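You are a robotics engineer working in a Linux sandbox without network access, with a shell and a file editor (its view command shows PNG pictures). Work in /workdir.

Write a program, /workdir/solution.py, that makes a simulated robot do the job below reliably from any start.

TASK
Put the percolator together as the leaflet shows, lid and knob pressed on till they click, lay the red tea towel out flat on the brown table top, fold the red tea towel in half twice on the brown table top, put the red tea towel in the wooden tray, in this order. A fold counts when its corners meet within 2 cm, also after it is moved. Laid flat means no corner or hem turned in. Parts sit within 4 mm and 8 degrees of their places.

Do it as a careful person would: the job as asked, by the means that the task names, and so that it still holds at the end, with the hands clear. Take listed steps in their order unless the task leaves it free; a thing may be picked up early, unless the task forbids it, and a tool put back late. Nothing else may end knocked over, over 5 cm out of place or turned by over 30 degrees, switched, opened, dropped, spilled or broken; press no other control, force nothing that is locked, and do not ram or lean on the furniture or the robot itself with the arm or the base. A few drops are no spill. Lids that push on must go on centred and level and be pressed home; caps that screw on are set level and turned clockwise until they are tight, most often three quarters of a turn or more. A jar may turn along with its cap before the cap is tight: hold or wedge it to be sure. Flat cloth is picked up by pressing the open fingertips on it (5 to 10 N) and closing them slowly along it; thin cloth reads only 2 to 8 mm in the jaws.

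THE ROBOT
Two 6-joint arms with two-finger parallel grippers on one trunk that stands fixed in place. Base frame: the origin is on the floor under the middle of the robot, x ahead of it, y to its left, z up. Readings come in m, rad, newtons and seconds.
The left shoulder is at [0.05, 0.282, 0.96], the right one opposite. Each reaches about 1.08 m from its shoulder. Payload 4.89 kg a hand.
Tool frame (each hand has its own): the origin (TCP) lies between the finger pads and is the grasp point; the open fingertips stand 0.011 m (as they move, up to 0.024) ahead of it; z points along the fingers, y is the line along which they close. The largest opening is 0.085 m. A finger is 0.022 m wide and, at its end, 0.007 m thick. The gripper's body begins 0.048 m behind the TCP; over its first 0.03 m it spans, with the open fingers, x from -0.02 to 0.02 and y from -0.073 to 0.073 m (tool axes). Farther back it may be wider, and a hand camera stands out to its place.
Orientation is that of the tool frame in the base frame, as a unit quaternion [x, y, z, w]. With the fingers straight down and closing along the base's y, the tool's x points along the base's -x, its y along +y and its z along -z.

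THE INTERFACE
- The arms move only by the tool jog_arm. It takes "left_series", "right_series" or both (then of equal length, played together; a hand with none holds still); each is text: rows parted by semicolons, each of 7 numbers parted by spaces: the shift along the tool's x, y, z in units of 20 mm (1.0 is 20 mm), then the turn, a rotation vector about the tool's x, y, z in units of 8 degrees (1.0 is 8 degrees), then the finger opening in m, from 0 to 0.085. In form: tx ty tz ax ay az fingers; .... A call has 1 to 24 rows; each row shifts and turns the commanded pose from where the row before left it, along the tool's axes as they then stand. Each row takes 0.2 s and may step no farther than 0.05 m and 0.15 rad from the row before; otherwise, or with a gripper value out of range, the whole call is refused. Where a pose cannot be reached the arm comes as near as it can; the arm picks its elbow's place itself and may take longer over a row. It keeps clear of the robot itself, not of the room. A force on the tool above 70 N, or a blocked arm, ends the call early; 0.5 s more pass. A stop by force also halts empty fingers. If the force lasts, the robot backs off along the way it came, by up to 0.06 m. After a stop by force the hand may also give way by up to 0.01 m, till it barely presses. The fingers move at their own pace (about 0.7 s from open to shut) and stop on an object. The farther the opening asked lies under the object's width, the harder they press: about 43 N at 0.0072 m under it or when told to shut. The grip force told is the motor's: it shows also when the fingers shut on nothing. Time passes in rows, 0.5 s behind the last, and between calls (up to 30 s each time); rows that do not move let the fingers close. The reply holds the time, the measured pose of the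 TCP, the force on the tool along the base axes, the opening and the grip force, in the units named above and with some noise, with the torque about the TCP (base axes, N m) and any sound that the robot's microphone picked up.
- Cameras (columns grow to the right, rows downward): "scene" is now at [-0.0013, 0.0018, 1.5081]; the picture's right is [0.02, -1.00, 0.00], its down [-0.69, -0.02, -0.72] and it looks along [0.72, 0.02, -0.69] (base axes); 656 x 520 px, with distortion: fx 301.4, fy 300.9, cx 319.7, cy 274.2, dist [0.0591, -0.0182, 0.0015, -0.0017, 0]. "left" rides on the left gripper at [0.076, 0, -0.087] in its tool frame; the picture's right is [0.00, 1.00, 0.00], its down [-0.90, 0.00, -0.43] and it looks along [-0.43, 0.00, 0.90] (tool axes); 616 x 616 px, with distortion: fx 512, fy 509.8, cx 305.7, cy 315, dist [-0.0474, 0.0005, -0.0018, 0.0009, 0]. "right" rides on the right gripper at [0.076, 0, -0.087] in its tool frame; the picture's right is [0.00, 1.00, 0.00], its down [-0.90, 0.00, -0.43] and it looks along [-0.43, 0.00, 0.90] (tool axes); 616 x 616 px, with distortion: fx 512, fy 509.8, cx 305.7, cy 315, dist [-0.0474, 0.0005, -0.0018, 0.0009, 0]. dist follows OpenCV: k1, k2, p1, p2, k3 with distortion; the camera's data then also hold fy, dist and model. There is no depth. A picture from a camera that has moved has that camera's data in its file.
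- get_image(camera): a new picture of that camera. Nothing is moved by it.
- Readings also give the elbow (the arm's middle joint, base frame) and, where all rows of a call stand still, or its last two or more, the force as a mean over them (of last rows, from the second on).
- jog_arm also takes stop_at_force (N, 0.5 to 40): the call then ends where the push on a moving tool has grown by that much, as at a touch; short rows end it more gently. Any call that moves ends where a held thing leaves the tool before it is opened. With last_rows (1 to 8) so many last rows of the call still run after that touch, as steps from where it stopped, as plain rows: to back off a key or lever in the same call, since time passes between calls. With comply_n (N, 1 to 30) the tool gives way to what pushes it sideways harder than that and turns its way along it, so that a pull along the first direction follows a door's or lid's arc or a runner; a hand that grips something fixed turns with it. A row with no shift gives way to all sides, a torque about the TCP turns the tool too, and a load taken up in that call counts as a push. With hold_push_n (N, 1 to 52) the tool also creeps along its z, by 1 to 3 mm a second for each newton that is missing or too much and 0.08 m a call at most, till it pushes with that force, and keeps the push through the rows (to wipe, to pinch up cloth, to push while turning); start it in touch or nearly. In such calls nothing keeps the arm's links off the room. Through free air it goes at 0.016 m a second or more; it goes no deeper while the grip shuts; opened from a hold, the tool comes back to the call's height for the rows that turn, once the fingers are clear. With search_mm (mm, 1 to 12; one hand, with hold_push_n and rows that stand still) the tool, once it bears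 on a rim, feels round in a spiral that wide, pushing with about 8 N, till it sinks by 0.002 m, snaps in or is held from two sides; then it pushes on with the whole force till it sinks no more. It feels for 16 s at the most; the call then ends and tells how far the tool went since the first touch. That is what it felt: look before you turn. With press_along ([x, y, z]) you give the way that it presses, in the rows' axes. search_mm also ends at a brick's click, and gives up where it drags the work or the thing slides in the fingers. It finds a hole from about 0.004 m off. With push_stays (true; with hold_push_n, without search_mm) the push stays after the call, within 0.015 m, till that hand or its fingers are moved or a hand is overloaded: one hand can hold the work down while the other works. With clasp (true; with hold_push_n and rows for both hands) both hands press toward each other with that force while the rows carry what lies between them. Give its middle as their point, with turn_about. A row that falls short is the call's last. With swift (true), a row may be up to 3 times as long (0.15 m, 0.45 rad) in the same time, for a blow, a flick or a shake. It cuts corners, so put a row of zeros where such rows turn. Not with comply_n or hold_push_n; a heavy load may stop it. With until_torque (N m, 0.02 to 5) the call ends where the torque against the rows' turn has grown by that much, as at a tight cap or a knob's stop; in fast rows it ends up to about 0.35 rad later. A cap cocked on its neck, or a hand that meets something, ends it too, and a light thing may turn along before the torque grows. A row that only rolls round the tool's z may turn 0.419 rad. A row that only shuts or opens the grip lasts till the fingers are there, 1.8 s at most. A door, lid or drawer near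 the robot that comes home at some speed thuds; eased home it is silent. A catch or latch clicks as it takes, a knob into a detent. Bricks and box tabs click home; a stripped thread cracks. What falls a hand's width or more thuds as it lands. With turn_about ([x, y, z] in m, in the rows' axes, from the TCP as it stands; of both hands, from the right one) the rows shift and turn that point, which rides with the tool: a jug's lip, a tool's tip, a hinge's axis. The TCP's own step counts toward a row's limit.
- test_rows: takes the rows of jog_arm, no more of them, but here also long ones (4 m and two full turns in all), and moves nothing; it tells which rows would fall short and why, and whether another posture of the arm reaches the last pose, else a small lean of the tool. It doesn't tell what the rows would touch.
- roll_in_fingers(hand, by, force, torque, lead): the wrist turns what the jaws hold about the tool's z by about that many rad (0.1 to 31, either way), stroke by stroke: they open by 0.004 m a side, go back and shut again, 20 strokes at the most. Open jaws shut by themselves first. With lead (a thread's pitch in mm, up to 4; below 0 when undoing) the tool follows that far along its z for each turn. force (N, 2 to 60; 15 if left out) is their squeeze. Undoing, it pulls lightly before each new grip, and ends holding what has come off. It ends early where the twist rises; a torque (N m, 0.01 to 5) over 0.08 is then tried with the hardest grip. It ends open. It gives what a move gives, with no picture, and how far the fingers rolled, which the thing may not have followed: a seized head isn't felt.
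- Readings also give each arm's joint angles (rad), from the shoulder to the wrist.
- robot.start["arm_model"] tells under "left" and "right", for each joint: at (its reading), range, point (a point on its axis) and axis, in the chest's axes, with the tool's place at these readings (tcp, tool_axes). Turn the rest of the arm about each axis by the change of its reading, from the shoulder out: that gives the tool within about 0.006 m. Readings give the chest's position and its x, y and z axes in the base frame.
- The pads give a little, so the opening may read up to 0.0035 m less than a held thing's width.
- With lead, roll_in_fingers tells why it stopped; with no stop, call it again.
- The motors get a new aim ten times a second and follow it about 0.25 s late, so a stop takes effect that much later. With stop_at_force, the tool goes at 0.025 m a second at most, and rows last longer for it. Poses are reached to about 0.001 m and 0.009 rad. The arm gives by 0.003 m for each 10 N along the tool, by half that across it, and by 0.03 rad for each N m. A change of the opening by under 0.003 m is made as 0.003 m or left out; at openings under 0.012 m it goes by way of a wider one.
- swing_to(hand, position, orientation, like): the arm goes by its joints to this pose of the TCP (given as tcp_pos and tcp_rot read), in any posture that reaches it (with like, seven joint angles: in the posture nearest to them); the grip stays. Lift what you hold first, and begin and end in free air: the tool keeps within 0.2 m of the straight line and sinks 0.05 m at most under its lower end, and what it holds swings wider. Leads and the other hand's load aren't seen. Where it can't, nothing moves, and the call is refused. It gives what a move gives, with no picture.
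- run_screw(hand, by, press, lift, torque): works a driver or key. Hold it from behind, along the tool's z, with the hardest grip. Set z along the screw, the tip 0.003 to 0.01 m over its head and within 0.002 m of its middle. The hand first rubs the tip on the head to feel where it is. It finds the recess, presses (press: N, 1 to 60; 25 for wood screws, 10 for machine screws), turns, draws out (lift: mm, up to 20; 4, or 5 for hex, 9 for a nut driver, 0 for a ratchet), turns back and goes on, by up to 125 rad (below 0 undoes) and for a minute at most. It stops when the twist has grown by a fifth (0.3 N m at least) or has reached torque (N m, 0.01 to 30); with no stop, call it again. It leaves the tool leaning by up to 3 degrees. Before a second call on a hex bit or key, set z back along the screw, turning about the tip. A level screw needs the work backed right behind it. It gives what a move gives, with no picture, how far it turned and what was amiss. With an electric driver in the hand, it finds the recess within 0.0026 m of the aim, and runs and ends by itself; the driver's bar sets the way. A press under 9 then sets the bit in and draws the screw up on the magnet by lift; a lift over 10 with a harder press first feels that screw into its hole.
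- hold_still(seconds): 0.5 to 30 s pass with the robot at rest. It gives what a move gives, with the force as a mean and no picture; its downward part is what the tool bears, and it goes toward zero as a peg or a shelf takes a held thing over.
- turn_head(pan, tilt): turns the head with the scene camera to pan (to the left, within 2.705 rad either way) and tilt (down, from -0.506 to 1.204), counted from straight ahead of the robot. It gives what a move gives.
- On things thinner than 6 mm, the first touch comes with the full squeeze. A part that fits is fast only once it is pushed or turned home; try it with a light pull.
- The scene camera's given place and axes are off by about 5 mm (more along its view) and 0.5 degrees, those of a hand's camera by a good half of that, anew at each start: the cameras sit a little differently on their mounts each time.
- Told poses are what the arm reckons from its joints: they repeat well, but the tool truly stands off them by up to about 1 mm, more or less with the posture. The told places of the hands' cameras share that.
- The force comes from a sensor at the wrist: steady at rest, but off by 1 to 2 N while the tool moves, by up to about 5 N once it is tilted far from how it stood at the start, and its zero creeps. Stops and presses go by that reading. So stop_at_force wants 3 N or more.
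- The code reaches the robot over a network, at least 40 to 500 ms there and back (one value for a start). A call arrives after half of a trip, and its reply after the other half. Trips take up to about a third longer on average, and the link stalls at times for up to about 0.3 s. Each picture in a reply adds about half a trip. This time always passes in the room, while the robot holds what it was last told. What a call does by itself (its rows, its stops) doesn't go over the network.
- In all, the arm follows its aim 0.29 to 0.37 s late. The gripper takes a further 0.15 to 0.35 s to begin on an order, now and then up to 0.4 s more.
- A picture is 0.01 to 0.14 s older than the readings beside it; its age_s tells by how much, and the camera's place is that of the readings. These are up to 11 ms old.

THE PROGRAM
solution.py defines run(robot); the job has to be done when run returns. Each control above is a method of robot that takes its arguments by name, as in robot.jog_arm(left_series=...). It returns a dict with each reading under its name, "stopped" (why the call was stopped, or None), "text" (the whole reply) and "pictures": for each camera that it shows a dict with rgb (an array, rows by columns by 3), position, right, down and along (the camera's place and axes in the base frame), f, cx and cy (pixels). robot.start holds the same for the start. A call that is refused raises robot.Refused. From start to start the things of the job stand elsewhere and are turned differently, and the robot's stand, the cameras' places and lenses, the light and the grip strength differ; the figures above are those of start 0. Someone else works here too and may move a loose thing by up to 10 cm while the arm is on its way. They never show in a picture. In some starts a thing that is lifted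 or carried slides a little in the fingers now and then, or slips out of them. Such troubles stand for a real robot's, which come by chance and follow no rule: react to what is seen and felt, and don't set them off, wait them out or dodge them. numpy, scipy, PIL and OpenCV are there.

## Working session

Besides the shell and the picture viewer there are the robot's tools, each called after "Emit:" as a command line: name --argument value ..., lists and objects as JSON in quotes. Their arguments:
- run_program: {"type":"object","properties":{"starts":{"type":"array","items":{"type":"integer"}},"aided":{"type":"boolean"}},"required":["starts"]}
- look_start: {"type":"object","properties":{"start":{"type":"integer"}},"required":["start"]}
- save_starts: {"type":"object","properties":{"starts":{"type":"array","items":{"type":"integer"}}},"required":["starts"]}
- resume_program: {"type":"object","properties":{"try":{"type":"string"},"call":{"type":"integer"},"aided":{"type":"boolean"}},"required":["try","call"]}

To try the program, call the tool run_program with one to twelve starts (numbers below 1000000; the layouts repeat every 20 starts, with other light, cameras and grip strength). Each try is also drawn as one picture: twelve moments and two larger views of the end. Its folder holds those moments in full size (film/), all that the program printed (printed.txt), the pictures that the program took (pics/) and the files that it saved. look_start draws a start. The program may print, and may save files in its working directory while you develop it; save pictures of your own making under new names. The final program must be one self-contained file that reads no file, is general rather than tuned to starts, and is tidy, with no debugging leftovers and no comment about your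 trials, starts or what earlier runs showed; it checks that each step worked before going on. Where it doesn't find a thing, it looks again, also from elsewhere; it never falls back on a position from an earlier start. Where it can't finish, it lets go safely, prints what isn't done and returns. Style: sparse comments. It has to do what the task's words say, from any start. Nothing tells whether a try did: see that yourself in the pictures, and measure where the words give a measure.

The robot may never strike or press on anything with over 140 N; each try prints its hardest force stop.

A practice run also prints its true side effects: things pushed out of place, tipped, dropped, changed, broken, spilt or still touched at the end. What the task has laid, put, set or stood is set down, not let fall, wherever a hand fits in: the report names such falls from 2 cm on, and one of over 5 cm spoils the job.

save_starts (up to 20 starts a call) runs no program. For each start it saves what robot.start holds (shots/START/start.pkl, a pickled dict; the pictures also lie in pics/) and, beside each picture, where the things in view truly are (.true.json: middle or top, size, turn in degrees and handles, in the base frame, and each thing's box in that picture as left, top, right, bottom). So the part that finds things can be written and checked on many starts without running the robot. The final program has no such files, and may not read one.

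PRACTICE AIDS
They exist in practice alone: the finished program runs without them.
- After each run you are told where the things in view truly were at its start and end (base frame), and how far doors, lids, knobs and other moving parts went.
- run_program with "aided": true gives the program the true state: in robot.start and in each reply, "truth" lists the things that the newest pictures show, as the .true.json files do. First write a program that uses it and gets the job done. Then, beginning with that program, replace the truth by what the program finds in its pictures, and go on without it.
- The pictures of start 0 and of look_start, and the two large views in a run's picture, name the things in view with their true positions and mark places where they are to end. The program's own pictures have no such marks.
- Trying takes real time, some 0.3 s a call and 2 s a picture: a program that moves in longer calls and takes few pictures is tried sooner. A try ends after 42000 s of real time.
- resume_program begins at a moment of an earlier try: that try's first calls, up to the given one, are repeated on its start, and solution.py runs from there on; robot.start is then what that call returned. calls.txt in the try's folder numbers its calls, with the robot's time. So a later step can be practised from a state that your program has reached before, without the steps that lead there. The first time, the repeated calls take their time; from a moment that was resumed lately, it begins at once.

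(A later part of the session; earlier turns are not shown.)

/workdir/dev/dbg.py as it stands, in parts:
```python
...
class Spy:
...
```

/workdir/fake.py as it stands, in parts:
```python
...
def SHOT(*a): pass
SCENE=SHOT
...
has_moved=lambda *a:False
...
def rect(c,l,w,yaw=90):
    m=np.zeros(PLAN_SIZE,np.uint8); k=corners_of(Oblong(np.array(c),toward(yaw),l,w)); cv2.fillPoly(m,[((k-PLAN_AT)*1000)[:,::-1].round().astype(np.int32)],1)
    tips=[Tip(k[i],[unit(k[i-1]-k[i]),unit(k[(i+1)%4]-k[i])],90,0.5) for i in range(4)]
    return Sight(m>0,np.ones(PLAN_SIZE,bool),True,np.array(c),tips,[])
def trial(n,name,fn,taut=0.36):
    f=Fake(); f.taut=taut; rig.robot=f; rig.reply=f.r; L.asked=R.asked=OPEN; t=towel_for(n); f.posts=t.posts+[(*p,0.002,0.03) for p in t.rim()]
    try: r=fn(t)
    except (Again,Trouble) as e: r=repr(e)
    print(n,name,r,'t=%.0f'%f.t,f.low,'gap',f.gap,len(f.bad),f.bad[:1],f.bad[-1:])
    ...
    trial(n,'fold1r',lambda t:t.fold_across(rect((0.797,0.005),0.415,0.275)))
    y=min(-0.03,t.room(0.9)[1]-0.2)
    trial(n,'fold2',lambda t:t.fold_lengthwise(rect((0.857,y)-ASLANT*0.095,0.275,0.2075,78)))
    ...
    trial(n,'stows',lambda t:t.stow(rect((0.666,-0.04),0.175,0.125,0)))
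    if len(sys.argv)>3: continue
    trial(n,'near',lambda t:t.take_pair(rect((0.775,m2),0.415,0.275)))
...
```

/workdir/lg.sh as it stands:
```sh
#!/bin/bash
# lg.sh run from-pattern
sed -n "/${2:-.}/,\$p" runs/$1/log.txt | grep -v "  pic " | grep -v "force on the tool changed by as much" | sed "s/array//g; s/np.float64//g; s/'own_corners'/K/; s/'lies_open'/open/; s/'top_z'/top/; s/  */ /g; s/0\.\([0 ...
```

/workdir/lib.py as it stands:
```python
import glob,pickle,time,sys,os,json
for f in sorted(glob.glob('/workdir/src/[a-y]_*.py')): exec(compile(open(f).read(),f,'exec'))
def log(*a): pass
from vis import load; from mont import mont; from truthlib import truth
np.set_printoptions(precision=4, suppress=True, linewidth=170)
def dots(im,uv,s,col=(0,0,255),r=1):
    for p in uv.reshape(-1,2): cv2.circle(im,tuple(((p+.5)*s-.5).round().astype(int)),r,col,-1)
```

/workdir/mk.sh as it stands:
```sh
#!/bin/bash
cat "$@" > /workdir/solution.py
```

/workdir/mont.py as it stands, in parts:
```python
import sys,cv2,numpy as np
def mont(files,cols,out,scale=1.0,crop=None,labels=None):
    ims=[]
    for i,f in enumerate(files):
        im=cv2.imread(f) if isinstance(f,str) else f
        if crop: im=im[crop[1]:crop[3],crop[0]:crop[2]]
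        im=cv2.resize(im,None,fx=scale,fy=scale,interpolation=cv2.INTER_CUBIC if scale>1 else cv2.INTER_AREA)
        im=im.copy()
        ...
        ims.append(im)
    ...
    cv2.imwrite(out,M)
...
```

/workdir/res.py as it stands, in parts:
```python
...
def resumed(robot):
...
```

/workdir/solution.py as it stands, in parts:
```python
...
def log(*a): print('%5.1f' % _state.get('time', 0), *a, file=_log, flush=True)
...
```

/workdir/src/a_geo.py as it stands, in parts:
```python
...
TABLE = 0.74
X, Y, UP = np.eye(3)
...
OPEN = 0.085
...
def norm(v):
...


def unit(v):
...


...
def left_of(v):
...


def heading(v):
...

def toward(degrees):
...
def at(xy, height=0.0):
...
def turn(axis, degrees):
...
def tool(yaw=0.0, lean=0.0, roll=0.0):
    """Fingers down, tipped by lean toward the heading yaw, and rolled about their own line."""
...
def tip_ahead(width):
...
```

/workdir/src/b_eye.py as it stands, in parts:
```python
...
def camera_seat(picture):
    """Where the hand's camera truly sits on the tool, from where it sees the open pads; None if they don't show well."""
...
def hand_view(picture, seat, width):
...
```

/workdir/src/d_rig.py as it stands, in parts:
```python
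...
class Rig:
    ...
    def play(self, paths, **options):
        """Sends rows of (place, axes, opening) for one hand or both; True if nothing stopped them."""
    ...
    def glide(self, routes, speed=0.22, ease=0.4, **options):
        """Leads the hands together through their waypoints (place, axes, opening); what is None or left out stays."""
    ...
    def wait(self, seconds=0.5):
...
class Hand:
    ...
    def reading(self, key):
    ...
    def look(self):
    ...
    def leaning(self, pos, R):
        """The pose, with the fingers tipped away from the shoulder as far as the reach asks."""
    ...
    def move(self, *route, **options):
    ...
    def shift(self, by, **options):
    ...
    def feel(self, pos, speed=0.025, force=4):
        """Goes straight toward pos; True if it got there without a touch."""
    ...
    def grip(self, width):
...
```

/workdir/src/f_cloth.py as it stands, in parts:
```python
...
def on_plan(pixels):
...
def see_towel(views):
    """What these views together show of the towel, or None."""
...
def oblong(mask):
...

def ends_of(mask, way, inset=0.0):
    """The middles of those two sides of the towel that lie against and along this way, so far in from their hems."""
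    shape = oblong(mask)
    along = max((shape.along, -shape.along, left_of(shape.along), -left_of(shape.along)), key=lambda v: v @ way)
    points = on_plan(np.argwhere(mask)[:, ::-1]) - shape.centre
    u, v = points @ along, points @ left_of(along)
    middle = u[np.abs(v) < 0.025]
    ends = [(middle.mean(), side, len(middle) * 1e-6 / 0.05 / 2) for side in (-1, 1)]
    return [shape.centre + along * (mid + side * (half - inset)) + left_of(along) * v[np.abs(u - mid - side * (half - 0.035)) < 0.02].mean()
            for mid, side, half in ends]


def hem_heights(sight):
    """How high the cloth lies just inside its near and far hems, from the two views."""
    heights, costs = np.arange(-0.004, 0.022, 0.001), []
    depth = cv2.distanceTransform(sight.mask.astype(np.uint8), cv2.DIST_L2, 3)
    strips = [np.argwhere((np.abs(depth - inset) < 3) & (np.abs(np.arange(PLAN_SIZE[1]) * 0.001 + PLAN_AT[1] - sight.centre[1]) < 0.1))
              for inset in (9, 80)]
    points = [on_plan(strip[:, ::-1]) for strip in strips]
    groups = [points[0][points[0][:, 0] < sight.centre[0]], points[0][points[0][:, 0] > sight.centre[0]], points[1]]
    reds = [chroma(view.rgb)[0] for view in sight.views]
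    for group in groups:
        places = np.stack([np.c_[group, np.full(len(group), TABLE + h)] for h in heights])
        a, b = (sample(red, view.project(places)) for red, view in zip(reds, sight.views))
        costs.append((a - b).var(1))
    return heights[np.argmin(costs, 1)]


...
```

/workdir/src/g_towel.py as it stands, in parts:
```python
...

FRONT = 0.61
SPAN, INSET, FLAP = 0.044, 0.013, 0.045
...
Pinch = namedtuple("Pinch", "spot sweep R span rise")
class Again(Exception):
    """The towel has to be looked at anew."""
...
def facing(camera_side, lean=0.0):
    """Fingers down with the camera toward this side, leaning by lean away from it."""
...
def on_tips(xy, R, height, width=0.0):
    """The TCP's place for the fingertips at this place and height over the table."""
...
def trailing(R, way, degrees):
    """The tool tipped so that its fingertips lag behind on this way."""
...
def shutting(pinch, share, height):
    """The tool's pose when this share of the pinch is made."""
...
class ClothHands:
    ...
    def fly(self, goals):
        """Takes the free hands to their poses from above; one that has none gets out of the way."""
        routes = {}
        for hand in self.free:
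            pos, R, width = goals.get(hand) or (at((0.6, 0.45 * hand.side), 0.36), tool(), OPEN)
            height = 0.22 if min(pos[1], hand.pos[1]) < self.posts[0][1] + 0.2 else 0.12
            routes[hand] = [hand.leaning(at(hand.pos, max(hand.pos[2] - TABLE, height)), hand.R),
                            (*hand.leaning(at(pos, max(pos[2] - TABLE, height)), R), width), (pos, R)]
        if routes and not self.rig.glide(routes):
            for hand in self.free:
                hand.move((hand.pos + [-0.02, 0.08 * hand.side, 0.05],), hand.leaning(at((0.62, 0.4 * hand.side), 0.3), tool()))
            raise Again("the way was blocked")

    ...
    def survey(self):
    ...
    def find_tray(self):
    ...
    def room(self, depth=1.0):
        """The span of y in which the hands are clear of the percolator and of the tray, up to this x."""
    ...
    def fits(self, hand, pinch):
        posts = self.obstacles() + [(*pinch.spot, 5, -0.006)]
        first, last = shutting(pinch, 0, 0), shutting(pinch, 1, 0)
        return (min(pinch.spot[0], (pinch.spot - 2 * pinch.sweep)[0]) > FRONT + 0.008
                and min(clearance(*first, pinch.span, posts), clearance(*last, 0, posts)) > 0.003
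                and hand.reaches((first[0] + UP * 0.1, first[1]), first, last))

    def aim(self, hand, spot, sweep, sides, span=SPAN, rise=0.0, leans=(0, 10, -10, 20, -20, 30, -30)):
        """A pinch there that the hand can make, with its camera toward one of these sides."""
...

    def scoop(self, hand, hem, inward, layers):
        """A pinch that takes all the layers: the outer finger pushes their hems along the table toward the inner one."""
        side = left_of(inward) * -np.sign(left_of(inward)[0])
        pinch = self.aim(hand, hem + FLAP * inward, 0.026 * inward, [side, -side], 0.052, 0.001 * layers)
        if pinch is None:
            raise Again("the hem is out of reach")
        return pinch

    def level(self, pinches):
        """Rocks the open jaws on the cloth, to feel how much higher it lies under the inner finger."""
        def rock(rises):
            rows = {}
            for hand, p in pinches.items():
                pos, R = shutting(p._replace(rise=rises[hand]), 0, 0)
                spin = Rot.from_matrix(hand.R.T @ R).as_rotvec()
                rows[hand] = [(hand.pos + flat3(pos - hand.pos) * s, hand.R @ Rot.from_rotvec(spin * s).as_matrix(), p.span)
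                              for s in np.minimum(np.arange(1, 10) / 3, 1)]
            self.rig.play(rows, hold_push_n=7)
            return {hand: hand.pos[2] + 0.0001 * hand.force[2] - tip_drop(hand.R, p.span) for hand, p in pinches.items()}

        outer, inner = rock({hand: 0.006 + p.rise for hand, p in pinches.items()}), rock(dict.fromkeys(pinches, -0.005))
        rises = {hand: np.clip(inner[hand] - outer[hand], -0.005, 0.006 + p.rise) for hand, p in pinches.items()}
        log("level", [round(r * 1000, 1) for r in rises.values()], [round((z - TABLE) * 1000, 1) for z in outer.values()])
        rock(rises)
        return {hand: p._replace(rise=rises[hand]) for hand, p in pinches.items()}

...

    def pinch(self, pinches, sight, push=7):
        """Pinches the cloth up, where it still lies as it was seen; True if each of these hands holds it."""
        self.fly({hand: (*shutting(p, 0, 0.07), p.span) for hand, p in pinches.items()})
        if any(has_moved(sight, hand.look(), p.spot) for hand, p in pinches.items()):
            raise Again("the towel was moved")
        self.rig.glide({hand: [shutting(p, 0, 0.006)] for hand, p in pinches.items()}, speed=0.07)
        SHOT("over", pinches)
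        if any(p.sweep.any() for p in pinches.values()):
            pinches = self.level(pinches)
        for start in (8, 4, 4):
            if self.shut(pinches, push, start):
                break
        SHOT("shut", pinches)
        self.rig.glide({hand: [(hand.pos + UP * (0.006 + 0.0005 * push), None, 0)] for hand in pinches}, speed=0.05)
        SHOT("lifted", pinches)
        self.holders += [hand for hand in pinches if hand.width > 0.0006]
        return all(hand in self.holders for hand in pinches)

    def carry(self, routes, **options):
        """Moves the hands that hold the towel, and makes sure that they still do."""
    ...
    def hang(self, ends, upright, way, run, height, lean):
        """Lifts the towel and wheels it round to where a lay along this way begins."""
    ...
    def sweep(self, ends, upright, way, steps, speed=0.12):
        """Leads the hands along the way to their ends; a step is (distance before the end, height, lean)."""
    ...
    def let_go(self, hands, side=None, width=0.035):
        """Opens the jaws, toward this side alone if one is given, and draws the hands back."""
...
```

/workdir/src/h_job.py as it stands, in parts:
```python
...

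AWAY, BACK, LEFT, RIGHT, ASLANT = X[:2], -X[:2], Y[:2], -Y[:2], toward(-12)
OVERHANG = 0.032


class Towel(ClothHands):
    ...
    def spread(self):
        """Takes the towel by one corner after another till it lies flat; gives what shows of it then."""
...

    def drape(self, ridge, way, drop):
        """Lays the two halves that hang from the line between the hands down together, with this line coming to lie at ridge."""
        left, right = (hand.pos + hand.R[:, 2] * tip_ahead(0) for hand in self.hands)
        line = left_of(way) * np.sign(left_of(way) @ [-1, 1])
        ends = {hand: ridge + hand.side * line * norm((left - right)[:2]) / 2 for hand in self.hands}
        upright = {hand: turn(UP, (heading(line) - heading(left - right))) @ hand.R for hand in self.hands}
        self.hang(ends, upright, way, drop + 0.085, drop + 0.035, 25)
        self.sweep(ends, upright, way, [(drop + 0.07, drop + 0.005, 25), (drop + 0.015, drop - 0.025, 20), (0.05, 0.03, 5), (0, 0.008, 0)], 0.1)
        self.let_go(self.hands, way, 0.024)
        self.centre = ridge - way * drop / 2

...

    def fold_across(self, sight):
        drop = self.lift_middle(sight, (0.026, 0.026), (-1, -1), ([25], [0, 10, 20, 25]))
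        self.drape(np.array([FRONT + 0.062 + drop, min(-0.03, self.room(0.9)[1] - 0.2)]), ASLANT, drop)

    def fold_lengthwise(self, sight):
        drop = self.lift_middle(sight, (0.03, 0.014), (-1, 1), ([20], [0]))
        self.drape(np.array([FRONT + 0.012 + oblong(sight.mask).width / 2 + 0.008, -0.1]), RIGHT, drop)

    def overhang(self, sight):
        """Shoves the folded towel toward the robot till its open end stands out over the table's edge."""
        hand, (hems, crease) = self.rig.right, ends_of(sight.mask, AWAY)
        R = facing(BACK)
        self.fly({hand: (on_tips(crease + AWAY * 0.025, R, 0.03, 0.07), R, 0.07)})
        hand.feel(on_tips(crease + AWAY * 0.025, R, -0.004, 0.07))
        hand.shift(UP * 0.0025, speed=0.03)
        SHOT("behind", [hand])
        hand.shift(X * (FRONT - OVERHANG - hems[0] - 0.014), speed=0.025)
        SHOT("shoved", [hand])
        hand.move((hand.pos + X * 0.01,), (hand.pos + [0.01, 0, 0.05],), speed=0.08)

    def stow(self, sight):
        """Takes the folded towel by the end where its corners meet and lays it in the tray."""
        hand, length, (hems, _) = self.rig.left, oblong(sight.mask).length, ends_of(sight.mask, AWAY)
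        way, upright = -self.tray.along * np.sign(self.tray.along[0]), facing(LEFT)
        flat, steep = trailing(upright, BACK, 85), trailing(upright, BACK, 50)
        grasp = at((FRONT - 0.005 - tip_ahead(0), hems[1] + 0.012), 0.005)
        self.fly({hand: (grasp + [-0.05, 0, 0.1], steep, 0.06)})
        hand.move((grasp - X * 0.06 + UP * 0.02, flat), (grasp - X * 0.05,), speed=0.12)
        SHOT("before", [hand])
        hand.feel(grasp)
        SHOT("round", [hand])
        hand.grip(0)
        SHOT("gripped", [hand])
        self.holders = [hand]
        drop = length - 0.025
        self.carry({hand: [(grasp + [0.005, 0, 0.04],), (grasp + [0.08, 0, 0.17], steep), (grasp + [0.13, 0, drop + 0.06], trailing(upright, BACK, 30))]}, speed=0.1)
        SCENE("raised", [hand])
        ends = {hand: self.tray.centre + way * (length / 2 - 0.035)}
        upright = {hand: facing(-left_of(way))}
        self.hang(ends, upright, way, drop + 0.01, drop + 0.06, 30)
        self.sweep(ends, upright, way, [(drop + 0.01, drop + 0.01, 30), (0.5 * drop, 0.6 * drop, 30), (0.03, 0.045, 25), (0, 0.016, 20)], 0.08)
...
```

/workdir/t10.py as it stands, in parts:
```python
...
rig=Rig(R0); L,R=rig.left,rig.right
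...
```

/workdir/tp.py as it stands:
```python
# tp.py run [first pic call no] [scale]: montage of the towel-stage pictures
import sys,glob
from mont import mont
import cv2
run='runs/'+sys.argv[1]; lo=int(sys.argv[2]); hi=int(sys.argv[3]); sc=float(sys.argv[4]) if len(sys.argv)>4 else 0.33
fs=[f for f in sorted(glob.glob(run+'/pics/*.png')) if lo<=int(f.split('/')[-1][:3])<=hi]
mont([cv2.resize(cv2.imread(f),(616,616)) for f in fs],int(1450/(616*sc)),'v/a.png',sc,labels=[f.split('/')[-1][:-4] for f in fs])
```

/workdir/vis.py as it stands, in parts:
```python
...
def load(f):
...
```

```bash
cd /workdir && python3 - <<'E'
p='src/f_cloth.py'; s=open(p).read()
i=s.index('def ends_of'); j=s.index('def hem_heights')
s=s[:i]+'''def midline(mask):
    """The near and the far end of the line that halves the towel, square to the two sides that it crosses."""
    shape = oblong(mask)
    along = max((shape.along, -shape.along, left_of(shape.along), -left_of(shape.along)), key=lambda v: v[0])
    points = on_plan(np.argwhere(mask)[:, ::-1])
    centre = points.mean(0)
    u, v = (points - centre) @ along, (points - centre) @ left_of(along)
    inner, middle = np.abs(v) < v.max() - 0.02, u[np.abs(v) < 0.025]
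    along = unit(along - np.polyfit(v[inner], u[inner], 1)[0] * left_of(along))
    return [centre + along * (middle.mean() + side * len(middle) * 1e-6 / 0.05 / 2) for side in (-1, 1)]


'''+s[j:]
open(p,'w').write(s)

p='src/g_towel.py'; s=open(p).read()
s=s.replace('''            routes[hand] = [hand.leaning(at(hand.pos, max(hand.pos[2] - TABLE, height)), hand.R),''','''            routes[hand] = [hand.leaning(at(hand.pos, max(hand.pos[2] - TABLE, height)), hand.R),''')
s=s.replace('''    def pinch(self, pinches, sight, push=7):
        """Pinches the cloth up, where it still lies as it was seen; True if each of these hands holds it."""
        self.fly({hand: (*shutting(p, 0, 0.07), p.span) for hand, p in pinches.items()})
        if any(has_moved(sight, hand.look(), p.spot) for hand, p in pinches.items()):
            raise Again("the towel was moved")
        self.rig.glide({hand: [shutting(p, 0, 0.006)] for hand, p in pinches.items()}, speed=0.07)
''','''    def come_down(self, pinches, sight):
        """Brings the open fingertips down to the cloth, if it still lies as it was seen."""
        self.fly({hand: (*shutting(p, 0, 0.07), p.span) for hand, p in pinches.items()})
        if any(has_moved(sight, hand.look(), p.spot) for hand, p in pinches.items()):
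            raise Again("the towel was moved")
        self.rig.glide({hand: [shutting(p, 0, 0.007)] for hand, p in pinches.items()}, speed=0.07)

    def pinch(self, pinches, sight, push=7):
        """Pinches the cloth up; True if each of these hands holds it."""
        self.come_down(pinches, sight)
''')
i=s.index('    def scoop'); j=s.index('    def level')
s=s[:i]+s[j:]
open(p,'w').write(s)

p='src/h_job.py'; s=open(p).read()
i=s.index('    def drape(self'); 
new='''    def fold_across(self, sight):
        """Lifts the towel by the middles of its long hems and draws the hanging halves up over the table's edge."""
        near, far = midline(sight.mask)
        line, drop = unit(far - near), oblong(sight.mask).length / 2 - SPAN / 2
        pinches = {hand: self.aim(hand, spot, np.zeros(2), [-line], leans=leans)
                   for hand, spot, leans in zip(self.hands, (near + 0.026 * line, far - 0.026 * line), ([25], [0, 10, 20, 25]))}
        if not all(pinches.values()):
            raise Again("the hems are out of reach")
        if not self.pinch(pinches, sight):
            raise Again("the pinch took nothing")
        ridge = np.array([FRONT + 0.02 + drop, min(-0.03, self.room(0.9)[1] - 0.17)])
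        ends = {hand: ridge + hand.side * LEFT * (norm(far - near) / 2 - 0.026) for hand in self.hands}
        upright = {hand: turn(UP, -90 - heading(line)) @ hand.R for hand in self.hands}
        self.hang(ends, upright, AWAY, drop + 0.045, drop + 0.035, 15)
        self.sweep(ends, upright, AWAY, [(drop + 0.04, 0.07, 25), (drop - 0.02, 0.035, 25), (0.05, 0.018, 15), (0, 0.008, 10)], 0.1)
        self.let_go(self.hands, AWAY, 0.024)
        self.centre = ridge - AWAY * drop / 2

    def tug(self, sight):
        """Draws the towel along with the fingertips pressed on it, till its hems stand out over the table's edge."""
        hand, (hems, crease) = self.rig.left, midline(sight.mask)
        line, span = unit(crease - hems), 0.075
        first, last = hems + 0.05 * line, np.array([FRONT - OVERHANG + 0.05, hems[1]])
        self.come_down({hand: Pinch(first, np.zeros(2), facing(-line), span, 0)}, sight)
        shares = np.r_[[0] * 4, np.linspace(0, 1, 4 + int(norm(last - first) / 0.007)), 1]
        axes = [turn(UP, -heading(line) * s) @ facing(-line) for s in shares]
        self.rig.play({hand: [(on_tips(first + (last - first) * s, R, 0.007, span), R, span) for s, R in zip(shares, axes)]}, hold_push_n=4)
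        SHOT("tugged", [hand])
        hand.shift(UP * 0.05, speed=0.08)
        self.centre = sight.centre + last - first

    def take_hems(self, y):
        """Takes all the layers by their faces, where they stand out over the table's edge."""
        hand = self.rig.left
        pos, R = sidelong(at((FRONT - 0.005, y), 0.004))
        self.fly({hand: (pos + [-0.055, 0, 0.06], R, 0.07)})
        hand.move((pos - X * 0.05,), speed=0.1)
        SHOT("before", [hand])
        hand.feel(pos)
        SHOT("round", [hand])
        for width in (0.03, 0):
            hand.grip(width)
        SHOT("gripped", [hand])
        self.holders = [hand]

    def fold_lengthwise(self, sight):
        """Lifts the doubled towel by the middles of its hems and of its crease, and trails the hanging halves down on the table."""
        (left, right), (hems, crease) = self.hands, midline(sight.mask)
        line, drop = unit(crease - hems), oblong(sight.mask).length / 2 - SPAN / 2
        pinch = self.aim(right, crease - 0.014 * line, np.zeros(2), [-line])
        if pinch is None:
            raise Again("the crease is out of reach")
        self.take_hems(hems[1] + line[1] * (FRONT - 0.015 - hems[0]))
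        if not self.pinch({right: pinch}, sight):
            raise Again("the pinch took nothing")
        near = left.pos + left.R[:, 2] * tip_ahead(0)
        x, gap = FRONT + 0.04, norm(pinch.spot - near[:2])
        routes = {hand: [(hand.pos + UP * 0.03,)] for hand in self.hands}
        for y, height, lean, roll in ((0.1, drop + 0.03, 15, 0), (0.09, drop + 0.008, 20, 0), (-0.02, drop - 0.03, 25, 10),
                                      (-0.13, 0.028, 30, 55), (-0.16, 0.008, 30, 85)):
            R = trailing(turn(UP, -heading(line)) @ pinch.R, RIGHT, lean)
            routes[left].append(sidelong(at((x, y - 0.008 * roll / 85), height + 0.009), roll))
            routes[right].append((on_tips((x + gap, y), R, height), R))
        self.carry({hand: route[:2] for hand, route in routes.items()}, speed=0.1)
        self.rig.wait()
        SHOT("hung", self.hands)
        self.carry({hand: route[2:] for hand, route in routes.items()}, speed=0.1)
        self.let_go([left], width=0.014)
        self.let_go([right], RIGHT, 0.024)
        self.centre = np.array([x + gap / 2, -0.16 + drop / 2])

    def stow(self, sight):
        """Takes the folded towel by the end where its corners meet and lays it in the tray."""
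        hand, (hems, crease) = self.rig.left, midline(sight.mask)
        way, drop = -self.tray.along * np.sign(self.tray.along[0]), norm(crease - hems) - 0.027
        self.take_hems(hems[1] + 0.012)
        self.carry({hand: [(hand.pos + [0.005, 0, 0.04],), (hand.pos + [0.08, 0, 0.17], trailing(facing(RIGHT), BACK, 50)),
                           (hand.pos + [0.13, 0, drop + 0.06], trailing(facing(RIGHT), BACK, 30))]}, speed=0.1)
        SCENE("raised", [hand])
        ends, upright = {hand: self.tray.centre + way * (drop / 2 - 0.02)}, {hand: facing(left_of(way))}
        self.hang(ends, upright, way, drop + 0.01, drop + 0.06, 30)
        self.sweep(ends, upright, way, [(drop + 0.01, drop + 0.01, 30), (0.5 * drop, 0.6 * drop, 30), (0.03, 0.045, 25), (0, 0.016, 20)], 0.08)
        self.let_go([hand], width=0.025)
        self.fly({hand: (at((min(self.tray.centre[0] - 0.1, 0.76), self.tray.centre[1]), 0.36), tool(0, 8), OPEN)})
        SHOT("end", [hand])

    def run(self):
        self.find_tray()
        self.fold_across(self.spread())
        for step in (self.tug, self.fold_lengthwise, self.tug, self.stow):
            step(self.survey())
'''
s=s[:i]+new
s=s.replace('''AWAY, BACK, LEFT, RIGHT, ASLANT = X[:2], -X[:2], Y[:2], -Y[:2], toward(-12)
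OVERHANG = 0.032
''','''AWAY, BACK, LEFT, RIGHT = X[:2], -X[:2], Y[:2], -Y[:2]
OVERHANG = 0.032


def sidelong(tips, roll=0.0):
    """The pose with the shut fingertips there, pointing ahead, one over the other unless they are rolled to the right."""
    R = tool(0, 76, 90 - roll)
    return tips - R[:, 2] * tip_ahead(0), R
''')
open(p,'w').write(s)
p='fake.py'; s=open(p).read()
i=s.index("    y=min(-0.03,t.room(0.9)"); j=s.index("    if len(sys.argv)>3")
s=s[:i]+'''    y=min(-0.03,t.room(0.9)[1]-0.17)
    trial(n,'tug',lambda t:t.tug(rect((0.735,y),0.275,0.2075,87)))
    trial(n,'fold2',lambda t:t.fold_lengthwise(rect((0.683,y),0.275,0.2075,88)))
    trial(n,'fold2s',lambda t:t.fold_lengthwise(rect((0.666,y),0.25,0.175,92)))
    trial(n,'tug2',lambda t:t.tug(rect((0.73,-0.1),0.21,0.137,0)))
    trial(n,'stow',lambda t:t.stow(rect((0.683,-0.1),0.21,0.137,0)))
    trial(n,'stows',lambda t:t.stow(rect((0.666,-0.1),0.175,0.125,0)))
'''+s[j:]
open(p,'w').write(s)
E
python3 fake.py 15 16 9 19; python3 - <<'E'
import os; os.chdir('/workdir')
exec(open('lib.py').read())
for r in(0,45,85): print(sidelong(np.zeros(3),r)[1])
seats={c:camera_seat(load('runs/010_start55/pics/000_%s.png'%c)) for c in('left','right')}
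for run,a,b in(('029',207,208),('029',233,234),('028',237,238)):
    vs=[hand_view(load('runs/%s_start55/pics/%d_%s.png'%(run,n,c)),seats[c],OPEN) for n,c in((a,'left'),(b,'right'))]
    m=midline(see_towel(vs).mask); print(m,heading(m[1]-m[0]))
E
```

```text
15 fold1 None t=24 (0.104, 'left', [0.801, 0.096, 0.778], 96) gap (0.088, 48, 36, 4) 0 [] []
15 fold1s None t=23 (0.114, 'left', [0.748, 0.082, 0.782], 96) gap (0.065, 48, 36, 4) 0 [] []
15 fold1r None t=24 (0.106, 'left', [0.815, 0.093, 0.775], 95) gap (0.037, 47, 36, 4) 0 [] []
15 tug None t=10 (0.247, 'left', [0.654, 0.109, 0.974], 178) gap (0.335, 48, 5, 3) 0 [] []
15 fold2 None t=36 (0.012, 'right', [0.818, -0.21, 0.814], 180) gap (0.107, 8, 20, 31) 0 [] []
15 fold2s None t=36 (0.039, 'right', [0.785, -0.21, 0.814], -180) gap (0.087, 8, 20, 31) 0 [] []
15 tug2 None t=10 (0.21, 'left', [0.675, -0.1, 0.762], 180) gap (0.269, 48, 5, 10) 0 [] []
15 stow None t=32 (0.019, 'left', [0.722, 0.426, 0.781], -86) gap (0.199, 19, 5, 15) 0 [] []
15 stows None t=31 (0.032, 'left', [0.738, 0.428, 0.784], -86) gap (0.211, 19, 5, 15) 0 [] []
16 fold1 None t=24 (0.031, 'left', [0.822, 0.093, 0.773], 95) gap (0.082, 48, 36, 4) 0 [] []
16 fold1s None t=23 (0.03, 'left', [0.796, 0.082, 0.772], 95) gap (0.063, 48, 36, 4) 0 [] []
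16 fold1r None t=24 (0.031, 'left', [0.822, 0.093, 0.773], 95) gap (0.037, 47, 36, 4) 0 [] []
16 tug None t=10 (0.197, 'left', [0.681, -0.027, 0.762], 177) gap (0.335, 48, 5, 3) 0 [] []
16 fold2 None t=36 (0.012, 'right', [0.818, -0.21, 0.814], 180) gap (0.107, 8, 20, 31) 0 [] []
16 fold2s None t=36 (0.039, 'right', [0.785, -0.21, 0.814], -180) gap (0.087, 8, 20, 31) 0 [] []
16 tug2 None t=10 (0.21, 'left', [0.675, -0.1, 0.762], 180) gap (0.269, 48, 5, 10) 0 [] []
16 stow None t=33 (0.019, 'left', [0.822, 0.328, 0.781], -64) gap (0.199, 19, 5, 15) 0 [] []
16 stows None t=32 (0.032, 'left', [0.836, 0.335, 0.784], -64) gap (0.211, 19, 5, 15) 0 [] []
9 fold1 None t=24 (0.032, 'left', [0.828, 0.093, 0.772], 95) gap (0.082, 48, 36, 4) 0 [] []
9 fold1s None t=23 (0.035, 'left', [0.799, 0.082, 0.772], 95) gap (0.064, 48, 36, 4) 0 [] []
9 fold1r None t=24 (0.032, 'left', [0.828, 0.093, 0.772], 95) gap (0.037, 47, 36, 4) 0 [] []
9 tug None t=10 (0.178, 'left', [0.681, -0.027, 0.762], 177) gap (0.335, 48, 5, 3) 0 [] []
9 fold2 None t=36 (0.012, 'right', [0.818, -0.21, 0.814], 180) gap (0.107, 8, 20, 31) 0 [] []
9 fold2s None t=36 (0.039, 'right', [0.785, -0.21, 0.814], -180) gap (0.087, 8, 20, 31) 0 [] []
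9 tug2 None t=10 (0.21, 'left', [0.675, -0.1, 0.762], 180) gap (0.269, 48, 5, 10) 0 [] []
9 stow None t=32 (0.019, 'left', [0.787, 0.332, 0.781], -89) gap (0.199, 19, 5, 15) 0 [] []
9 stows None t=30 (0.032, 'left', [0.803, 0.332, 0.784], -89) gap (0.211, 19, 5, 15) 0 [] []
19 fold1 None t=24 (0.142, 'right', [0.82, -0.141, 0.774], 92) gap (0.088, 48, 36, 4) 0 [] []
19 fold1s None t=23 (0.157, 'right', [0.799, -0.128, 0.772], 92) gap (0.065, 48, 36, 4) 0 [] []
19 fold1r None t=24 (0.153, 'left', [0.782, 0.093, 0.782], 96) gap (0.037, 47, 36, 4) 0 [] []
19 tug None t=10 (0.263, 'left', [0.681, -0.027, 0.762], 177) gap (0.335, 48, 5, 3) 0 [] []
19 fold2 None t=36 (0.012, 'right', [0.818, -0.21, 0.814], 180) gap (0.107, 8, 20, 31) 0 [] []
19 fold2s None t=36 (0.039, 'right', [0.785, -0.21, 0.814], -180) gap (0.087, 8, 20, 31) 0 [] []
19 tug2 None t=10 (0.21, 'left', [0.675, -0.1, 0.762], 180) gap (0.269, 48, 5, 10) 0 [] []
19 stow None t=34 (0.019, 'left', [0.825, 0.498, 0.781], -69) gap (0.199, 19, 5, 15) 0 [] []
19 stows None t=33 (0.032, 'left', [0.84, 0.504, 0.784], -69) gap (0.211, 19, 5, 15) 0 [] []
[[-0.     -0.2419  0.9703]
 [-1.      0.      0.    ]
 [-0.     -0.9703 -0.2419]]
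[[-0.1711 -0.1711  0.9703]
 [-0.7071  0.7071  0.    ]
 [-0.6861 -0.6861 -0.2419]]
[[-0.241  -0.0211  0.9703]
 [-0.0872  0.9962  0.    ]
 [-0.9666 -0.0846 -0.2419]]
[array([0.6637, 0.0004]), array([0.9344, 0.0051])] 0.9926974888160438
[array([0.6752, 0.0061]), array([ 0.888 , -0.0312])] -9.942049864976202
[array([ 0.6715, -0.0339]), array([0.8602, 0.0536])] 24.883571831040793
```

```bash
cd /workdir && python3 - <<'E'
p='src/h_job.py'; s=open(p).read()
s=s.replace("((0.1, drop + 0.03, 15, 0), (0.09, drop + 0.008, 20, 0), (-0.02, drop - 0.03, 25, 10),","((0.125, drop + 0.03, 15, 0), (0.115, drop + 0.008, 20, 0), (0.005, drop - 0.03, 25, 10),")
s=s.replace("(-0.13, 0.028, 30, 55), (-0.16, 0.008, 30, 85))","(-0.105, 0.028, 30, 55), (-0.135, 0.008, 25, 85))").replace("-0.16 + drop / 2","-0.135 + drop / 2")
open(p,'w').write(s)
E
python3 fake.py 15 16 9 19 | grep fold2; cat > dev/x4.py <<'E'
def run(robot):
    rig, pot, towel = resumed(robot)
    towel.centre=np.array([0.77,0.01])
    try:
        for step in (towel.fold_across, towel.tug, towel.fold_lengthwise, towel.tug, towel.stow):
            log('==',step.__name__)
            step(towel.survey())
    except Again as e: log('AGAIN', e)
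E
python3 res.py 010_start55 dev/x4.py && python3 -c "import ast;ast.parse(open('solution.py').read())"
```

```text
15 fold2 None t=37 (0.04, 'right', [0.818, -0.179, 0.818], -180) gap (0.107, 8, 20, 31) 0 [] []
15 fold2s None t=37 (0.059, 'right', [0.785, -0.179, 0.818], -180) gap (0.087, 8, 20, 31) 0 [] []
16 fold2 None t=37 (0.04, 'right', [0.818, -0.179, 0.818], -180) gap (0.107, 8, 20, 31) 0 [] []
16 fold2s None t=37 (0.059, 'right', [0.785, -0.179, 0.818], -180) gap (0.087, 8, 20, 31) 0 [] []
9 fold2 None t=37 (0.04, 'right', [0.818, -0.179, 0.818], -180) gap (0.107, 8, 20, 31) 0 [] []
9 fold2s None t=37 (0.059, 'right', [0.785, -0.179, 0.818], -180) gap (0.087, 8, 20, 31) 0 [] []
19 fold2 None t=37 (0.04, 'right', [0.818, -0.179, 0.818], -180) gap (0.107, 8, 20, 31) 0 [] []
19 fold2s None t=37 (0.059, 'right', [0.785, -0.179, 0.818], -180) gap (0.087, 8, 20, 31) 0 [] []
```

```bash
cd /workdir && python3 - <<'E'
p='src/h_job.py'; s=open(p).read()
s=s.replace("self.hang(ends, upright, AWAY, drop + 0.045, drop + 0.035, 15)","self.hang(ends, upright, AWAY, drop + 0.062, drop + 0.035, 15)").replace("[(drop + 0.04, 0.07, 25),","[(drop + 0.055, 0.08, 25),")
s=s.replace("pos + [-0.055, 0, 0.06]","pos + [-0.04, 0, 0.06]").replace("(pos - X * 0.05,)","(pos - X * 0.04,)")
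open(p,'w').write(s)
E
cat > dev/r3.py <<'E'
def run(robot):
    import time
    log('wall', time.time())
    rig=Rig(Spy(robot)); towel=Towel(rig,[(0.85,-0.45,0.05,0.13)]); hand=rig.left
    for y in (-0.03,-0.1):
        towel.holders=[]
        towel.take_hems(y)
        hand.move((hand.pos+UP*0.03,), sidelong(at((0.65,0.125),0.15)), sidelong(at((0.65,0.005),0.13),10), sidelong(at((0.6,-0.105),0.04),55), sidelong(at((0.6,-0.135),0.017),85),speed=0.1)
        log('rolled',hand.pos,np.degrees(hand.reading('joint angles')))
        towel.let_go([hand],width=0.014)
    hand.grip(0)
    for z in (-0.008,-0.02):
        pos,R=sidelong(at((0.59,0.0),z)); hand.move((pos+UP*0.03-X*0.01,R),(pos,R)); hand.feel(pos+X*0.03,0.01); log('edge',hand.pos+hand.R[:,2]*tip_ahead(0),hand.force); hand.shift(-X*0.02)
    log('wall', time.time())
E
./mk.sh src/[a-h]_*.py dev/dbg.py dev/r3.py
```

```text
(no output)
```

Emit:
run_program --starts '[2]' --aided true

```text
start 2: the program ran to its end; ended at 73 s after 35 calls; force stops 0; side effects: none; picture: runs/030_start2/film.png
truly, at the start (base frame, m): percolator pot middle [0.853, -0.156, 0.802], turned 73.0 degrees; pump stem middle [0.789, -0.314, 0.798], turned -2.0 degrees; grounds basket middle [0.666, -0.345, 0.759], turned -71.0 degrees; spreader disc middle [0.729, -0.121, 0.747], turned 3.0 degrees; percolator lid middle [0.767, -0.409, 0.754], turned 93.0 degrees; lid knob middle [0.695, -0.249, 0.753], turned 179.0 degrees; red tea towel middle [0.868, 0.134, 0.762], its own corners [[0.782, 0.153, 0.741], [0.883, 0.175, 0.741], [1.019, 0.17, 0.742], [0.856, 0.062, 0.741]], 21% lying open; wooden tray inside top [0.845, 0.449, 0.744], turned -118.0 degrees
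truly, at the end (base frame, m): percolator pot middle [0.853, -0.156, 0.802], turned 73.0 degrees; pump stem middle [0.789, -0.314, 0.798], turned -2.0 degrees; grounds basket middle [0.666, -0.345, 0.759], turned -71.0 degrees; spreader disc middle [0.729, -0.121, 0.747], turned 3.0 degrees; percolator lid middle [0.767, -0.409, 0.754], turned 93.0 degrees; lid knob middle [0.695, -0.249, 0.753], turned 179.0 degrees; red tea towel middle [0.868, 0.134, 0.762], its own corners [[0.782, 0.153, 0.741], [0.883, 0.175, 0.741], [1.019, 0.17, 0.742], [0.856, 0.062, 0.741]], 21% lying open; wooden tray inside top [0.845, 0.449, 0.744], turned -118.0 degrees
```

Emit:
run_program --starts '[5]' --aided true

```text
start 5: the program ran to its end; ended at 71 s after 35 calls; force stops 0; side effects: none; picture: runs/031_start5/film.png
truly, at the start (base frame, m): percolator pot middle [0.889, -0.167, 0.802], turned 92.0 degrees; pump stem middle [0.784, -0.289, 0.798], turned 32.0 degrees; grounds basket middle [0.84, -0.382, 0.759], turned 159.0 degrees; spreader disc middle [0.778, -0.124, 0.747], turned -76.0 degrees; percolator lid middle [0.657, -0.331, 0.754], turned -34.0 degrees; lid knob middle [0.963, -0.406, 0.753], turned -41.0 degrees; red tea towel middle [0.813, 0.149, 0.758], its own corners [[0.742, 0.189, 0.741], [0.839, 0.172, 0.741], [0.982, 0.119, 0.741], [0.779, 0.081, 0.741]], 25% lying open; wooden tray inside top [0.859, 0.425, 0.744], turned -59.0 degrees; wooden tray middle [0.859, 0.425, 0.755], turned -59.0 degrees
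truly, at the end (base frame, m): percolator pot middle [0.889, -0.167, 0.802], turned 92.0 degrees; pump stem middle [0.784, -0.289, 0.798], turned 32.0 degrees; grounds basket middle [0.84, -0.382, 0.759], turned 159.0 degrees; spreader disc middle [0.778, -0.124, 0.747], turned -76.0 degrees; percolator lid middle [0.657, -0.331, 0.754], turned -34.0 degrees; lid knob middle [0.963, -0.406, 0.753], turned -41.0 degrees; red tea towel middle [0.813, 0.149, 0.758], its own corners [[0.742, 0.189, 0.741], [0.839, 0.172, 0.741], [0.982, 0.119, 0.741], [0.779, 0.081, 0.741]], 25% lying open; wooden tray inside top [0.859, 0.425, 0.744], turned -59.0 degrees
```

```bash
cd /workdir; ./lg.sh 030_start2 . 250; grep wall runs/031_start5/log.txt;  grep edge runs/031_start5/log.txt; python3 tp.py 030_start2 1 999 0.38
```

```text
 0.0 wall 1798732191.419123
 8.4 before [(([ .541, -.029, .749]), 70.4, ([-1., -1., 1.]))] {K: [[.782, .153, .741], [.883, .175, .741], [1.019, 0.17, .742], [.856, .062, .741]], open: 0.21, top: .808} 
 11.7 round [(([ .581, -.031 , .750]), 70.4, ([-1., -2., 1.]))] {K: [[.782, .153, .741], [.883, .175, .741], [1.019, 0.17, .742], [.856, .062, .741]], open: 0.21, top: .808} 
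 15.6 gripped [(([ .577, -.031, .749]), 0.0, ([-10., -0., -2.]))] {K: [[.782, .153, .741], [.883, .175, .741], [1.019, 0.17, .742], [.856, .062, .741]], open: 0.21, top: .808} 
 24.1 rolled [ .580 -.134 .763] [ 5.420 73.2813 0. 81.5892 224.0265 138.4839 21.0276]
 24.1 down [(([ .580, -.134, .763]), 0.0, ([-1., -2., 2.]))] {K: [[.782, .153, .741], [.883, .175, .741], [1.019, 0.17, .742], [.856, .062, .741]], open: 0.21, top: .808} 
 27.1 opened [(([ .580, -.134, .763]), 14.3, ([-1., -1., 2.]))] {K: [[.782, .153, .741], [.883, .175, .741], [1.019, 0.17, .742], [.856, .062, .741]], open: 0.21, top: .808} 
 35.9 before [(([ .541, -.099, .749]), 70.8, ([-0., -1., 1.]))] {K: [[.782, .153, .741], [.883, .175, .741], [1.019, 0.17, .742], [.856, .062, .741]], open: 0.21, top: .808} 
 38.9 round [(([ .581, -0.1 , .750]), 70.8, ([-1., -1., 1.]))] {K: [[.782, .153, .741], [.883, .175, .741], [1.019, 0.17, .742], [.856, .062, .741]], open: 0.21, top: .808} 
 42.8 gripped [(([ .577, -.100, .748]), 0.0, ([-11., 0., -3.]))] {K: [[.782, .153, .741], [.883, .175, .741], [1.019, 0.17, .742], [.856, .062, .741]], open: 0.21, top: .808} 
 51.9 rolled [ .580 -.134 .763] [ 5.420 73.3959 0. 81.4173 224.0838 138.5985 2.798]
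 51.9 down [(([ .580, -.134, .763]), 0.0, ([-1., -1., 1.]))] {K: [[.782, .153, .741], [.883, .175, .741], [1.019, 0.17, .742], [.856, .062, .741]], open: 0.21, top: .808} 
 55.2 opened [(([ .580, -.134, .764]), 14.1, ([-1., -1., 1.]))] {K: [[.782, .153, .741], [.883, .175, .741], [1.019, 0.17, .742], [.856, .062, .741]], open: 0.21, top: .808} 
 65.6 edge [ .599 -.000 .731] [-1.5 -1.3 1.1]
 71.2 edge [ .599 -.000 .719] [-1. -1.6 1.5]
 72.7 wall 1798732393.0710077
  0.0 wall 1798732479.9512455
 71.3 wall 1798732646.0694792
 64.3 edge [0.5994 0.0003 0.7318] [-0.6  0.2  3.4]
 69.8 edge [ 0.5996 -0.0003  0.7203] [-0.5 -0.2  3.3]
```

View /workdir/v/a.png

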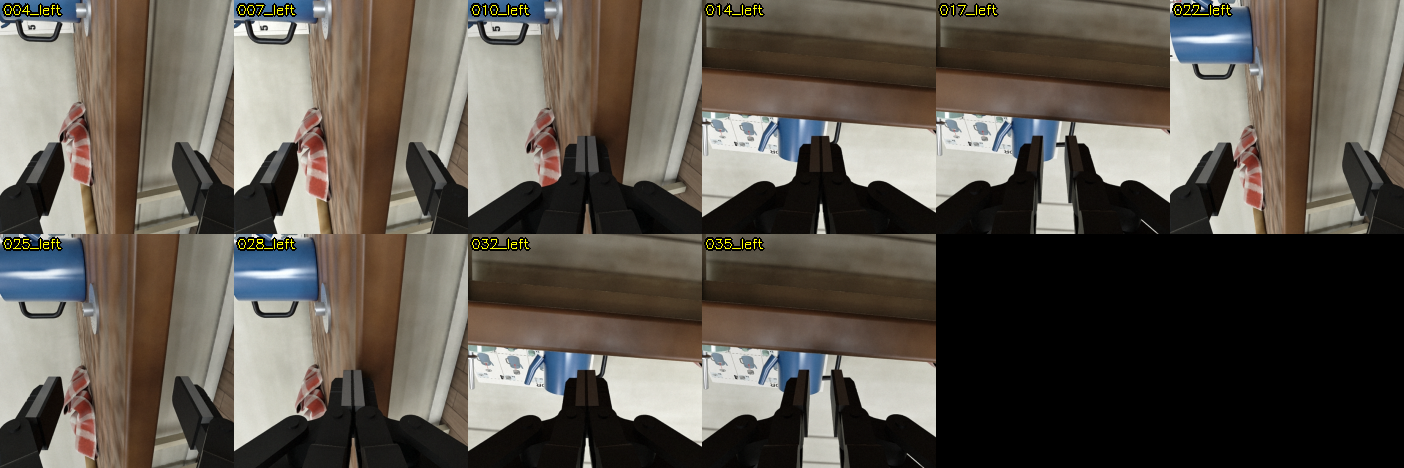

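```bash
cd /workdir && python3 - <<'E'
p='src/g_towel.py'; s=open(p).read()
s=s.replace("FRONT = 0.61","FRONT = 0.6").replace("> FRONT + 0.008","> FRONT + 0.016")
open(p,'w').write(s)
p='src/h_job.py'; s=open(p).read()
s=s.replace("FRONT + 0.02 + drop","FRONT + 0.025 + drop").replace("drop + 0.062, drop + 0.035","drop + 0.067, drop + 0.035").replace("[(drop + 0.055, 0.08, 25),","[(drop + 0.06, 0.08, 25),").replace("at((FRONT - 0.005, y), 0.004)","at((FRONT - 0.004, y), 0.004)")
open(p,'w').write(s)
E
python3 fake.py 15 16 9 19 | grep -v " 0 \[\] \[\]"; python3 res.py 010_start55 dev/x4.py
```

```text
(no output)
```

Emit:
resume_program --try "017_start55" --call 169 --aided true

```text
start 55: the program ran to its end; ended at 488 s after 99 calls; force stops 0; side effects: none; picture: runs/032_start55/film.png
truly, at the start (base frame, m): percolator pot middle [0.802, -0.204, 0.802], turned 174.0 degrees; pump stem middle [0.657, 0.053, 0.798], turned -151.0 degrees; grounds basket middle [0.888, -0.45, 0.759], turned -70.0 degrees; spreader disc middle [0.685, -0.053, 0.747], turned 28.0 degrees; percolator lid middle [0.725, -0.394, 0.754], turned 33.0 degrees; lid knob middle [0.671, -0.207, 0.753], turned -172.0 degrees; red tea towel middle [0.901, 0.158, 0.759], its own corners [[0.801, 0.152, 0.741], [0.894, 0.202, 0.741], [1.053, 0.233, 0.741], [0.909, 0.085, 0.741]], 28% lying open; brown table top top [0.91, 0.1, 0.74], turned -90.0 degrees; wooden tray inside top [0.802, 0.432, 0.744], turned -86.0 degrees
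truly, at the end (base frame, m): percolator pot middle [0.802, -0.459, 0.802], turned 173.0 degrees; percolator lid middle [0.804, -0.46, 0.873], turned 46.0 degrees; lid knob middle [0.804, -0.46, 0.89], turned -177.0 degrees; red tea towel middle [0.792, 0.421, 0.749], its own corners [[0.687, 0.48, 0.745], [0.687, 0.461, 0.756], [0.692, 0.484, 0.749], [0.694, 0.483, 0.746]], 27% lying open; brown table top top [0.91, 0.1, 0.74], turned -90.0 degrees; wooden tray inside top [0.802, 0.432, 0.744], turned -86.0 degrees; wooden tray middle [0.802, 0.432, 0.755], turned -86.0 degrees
```

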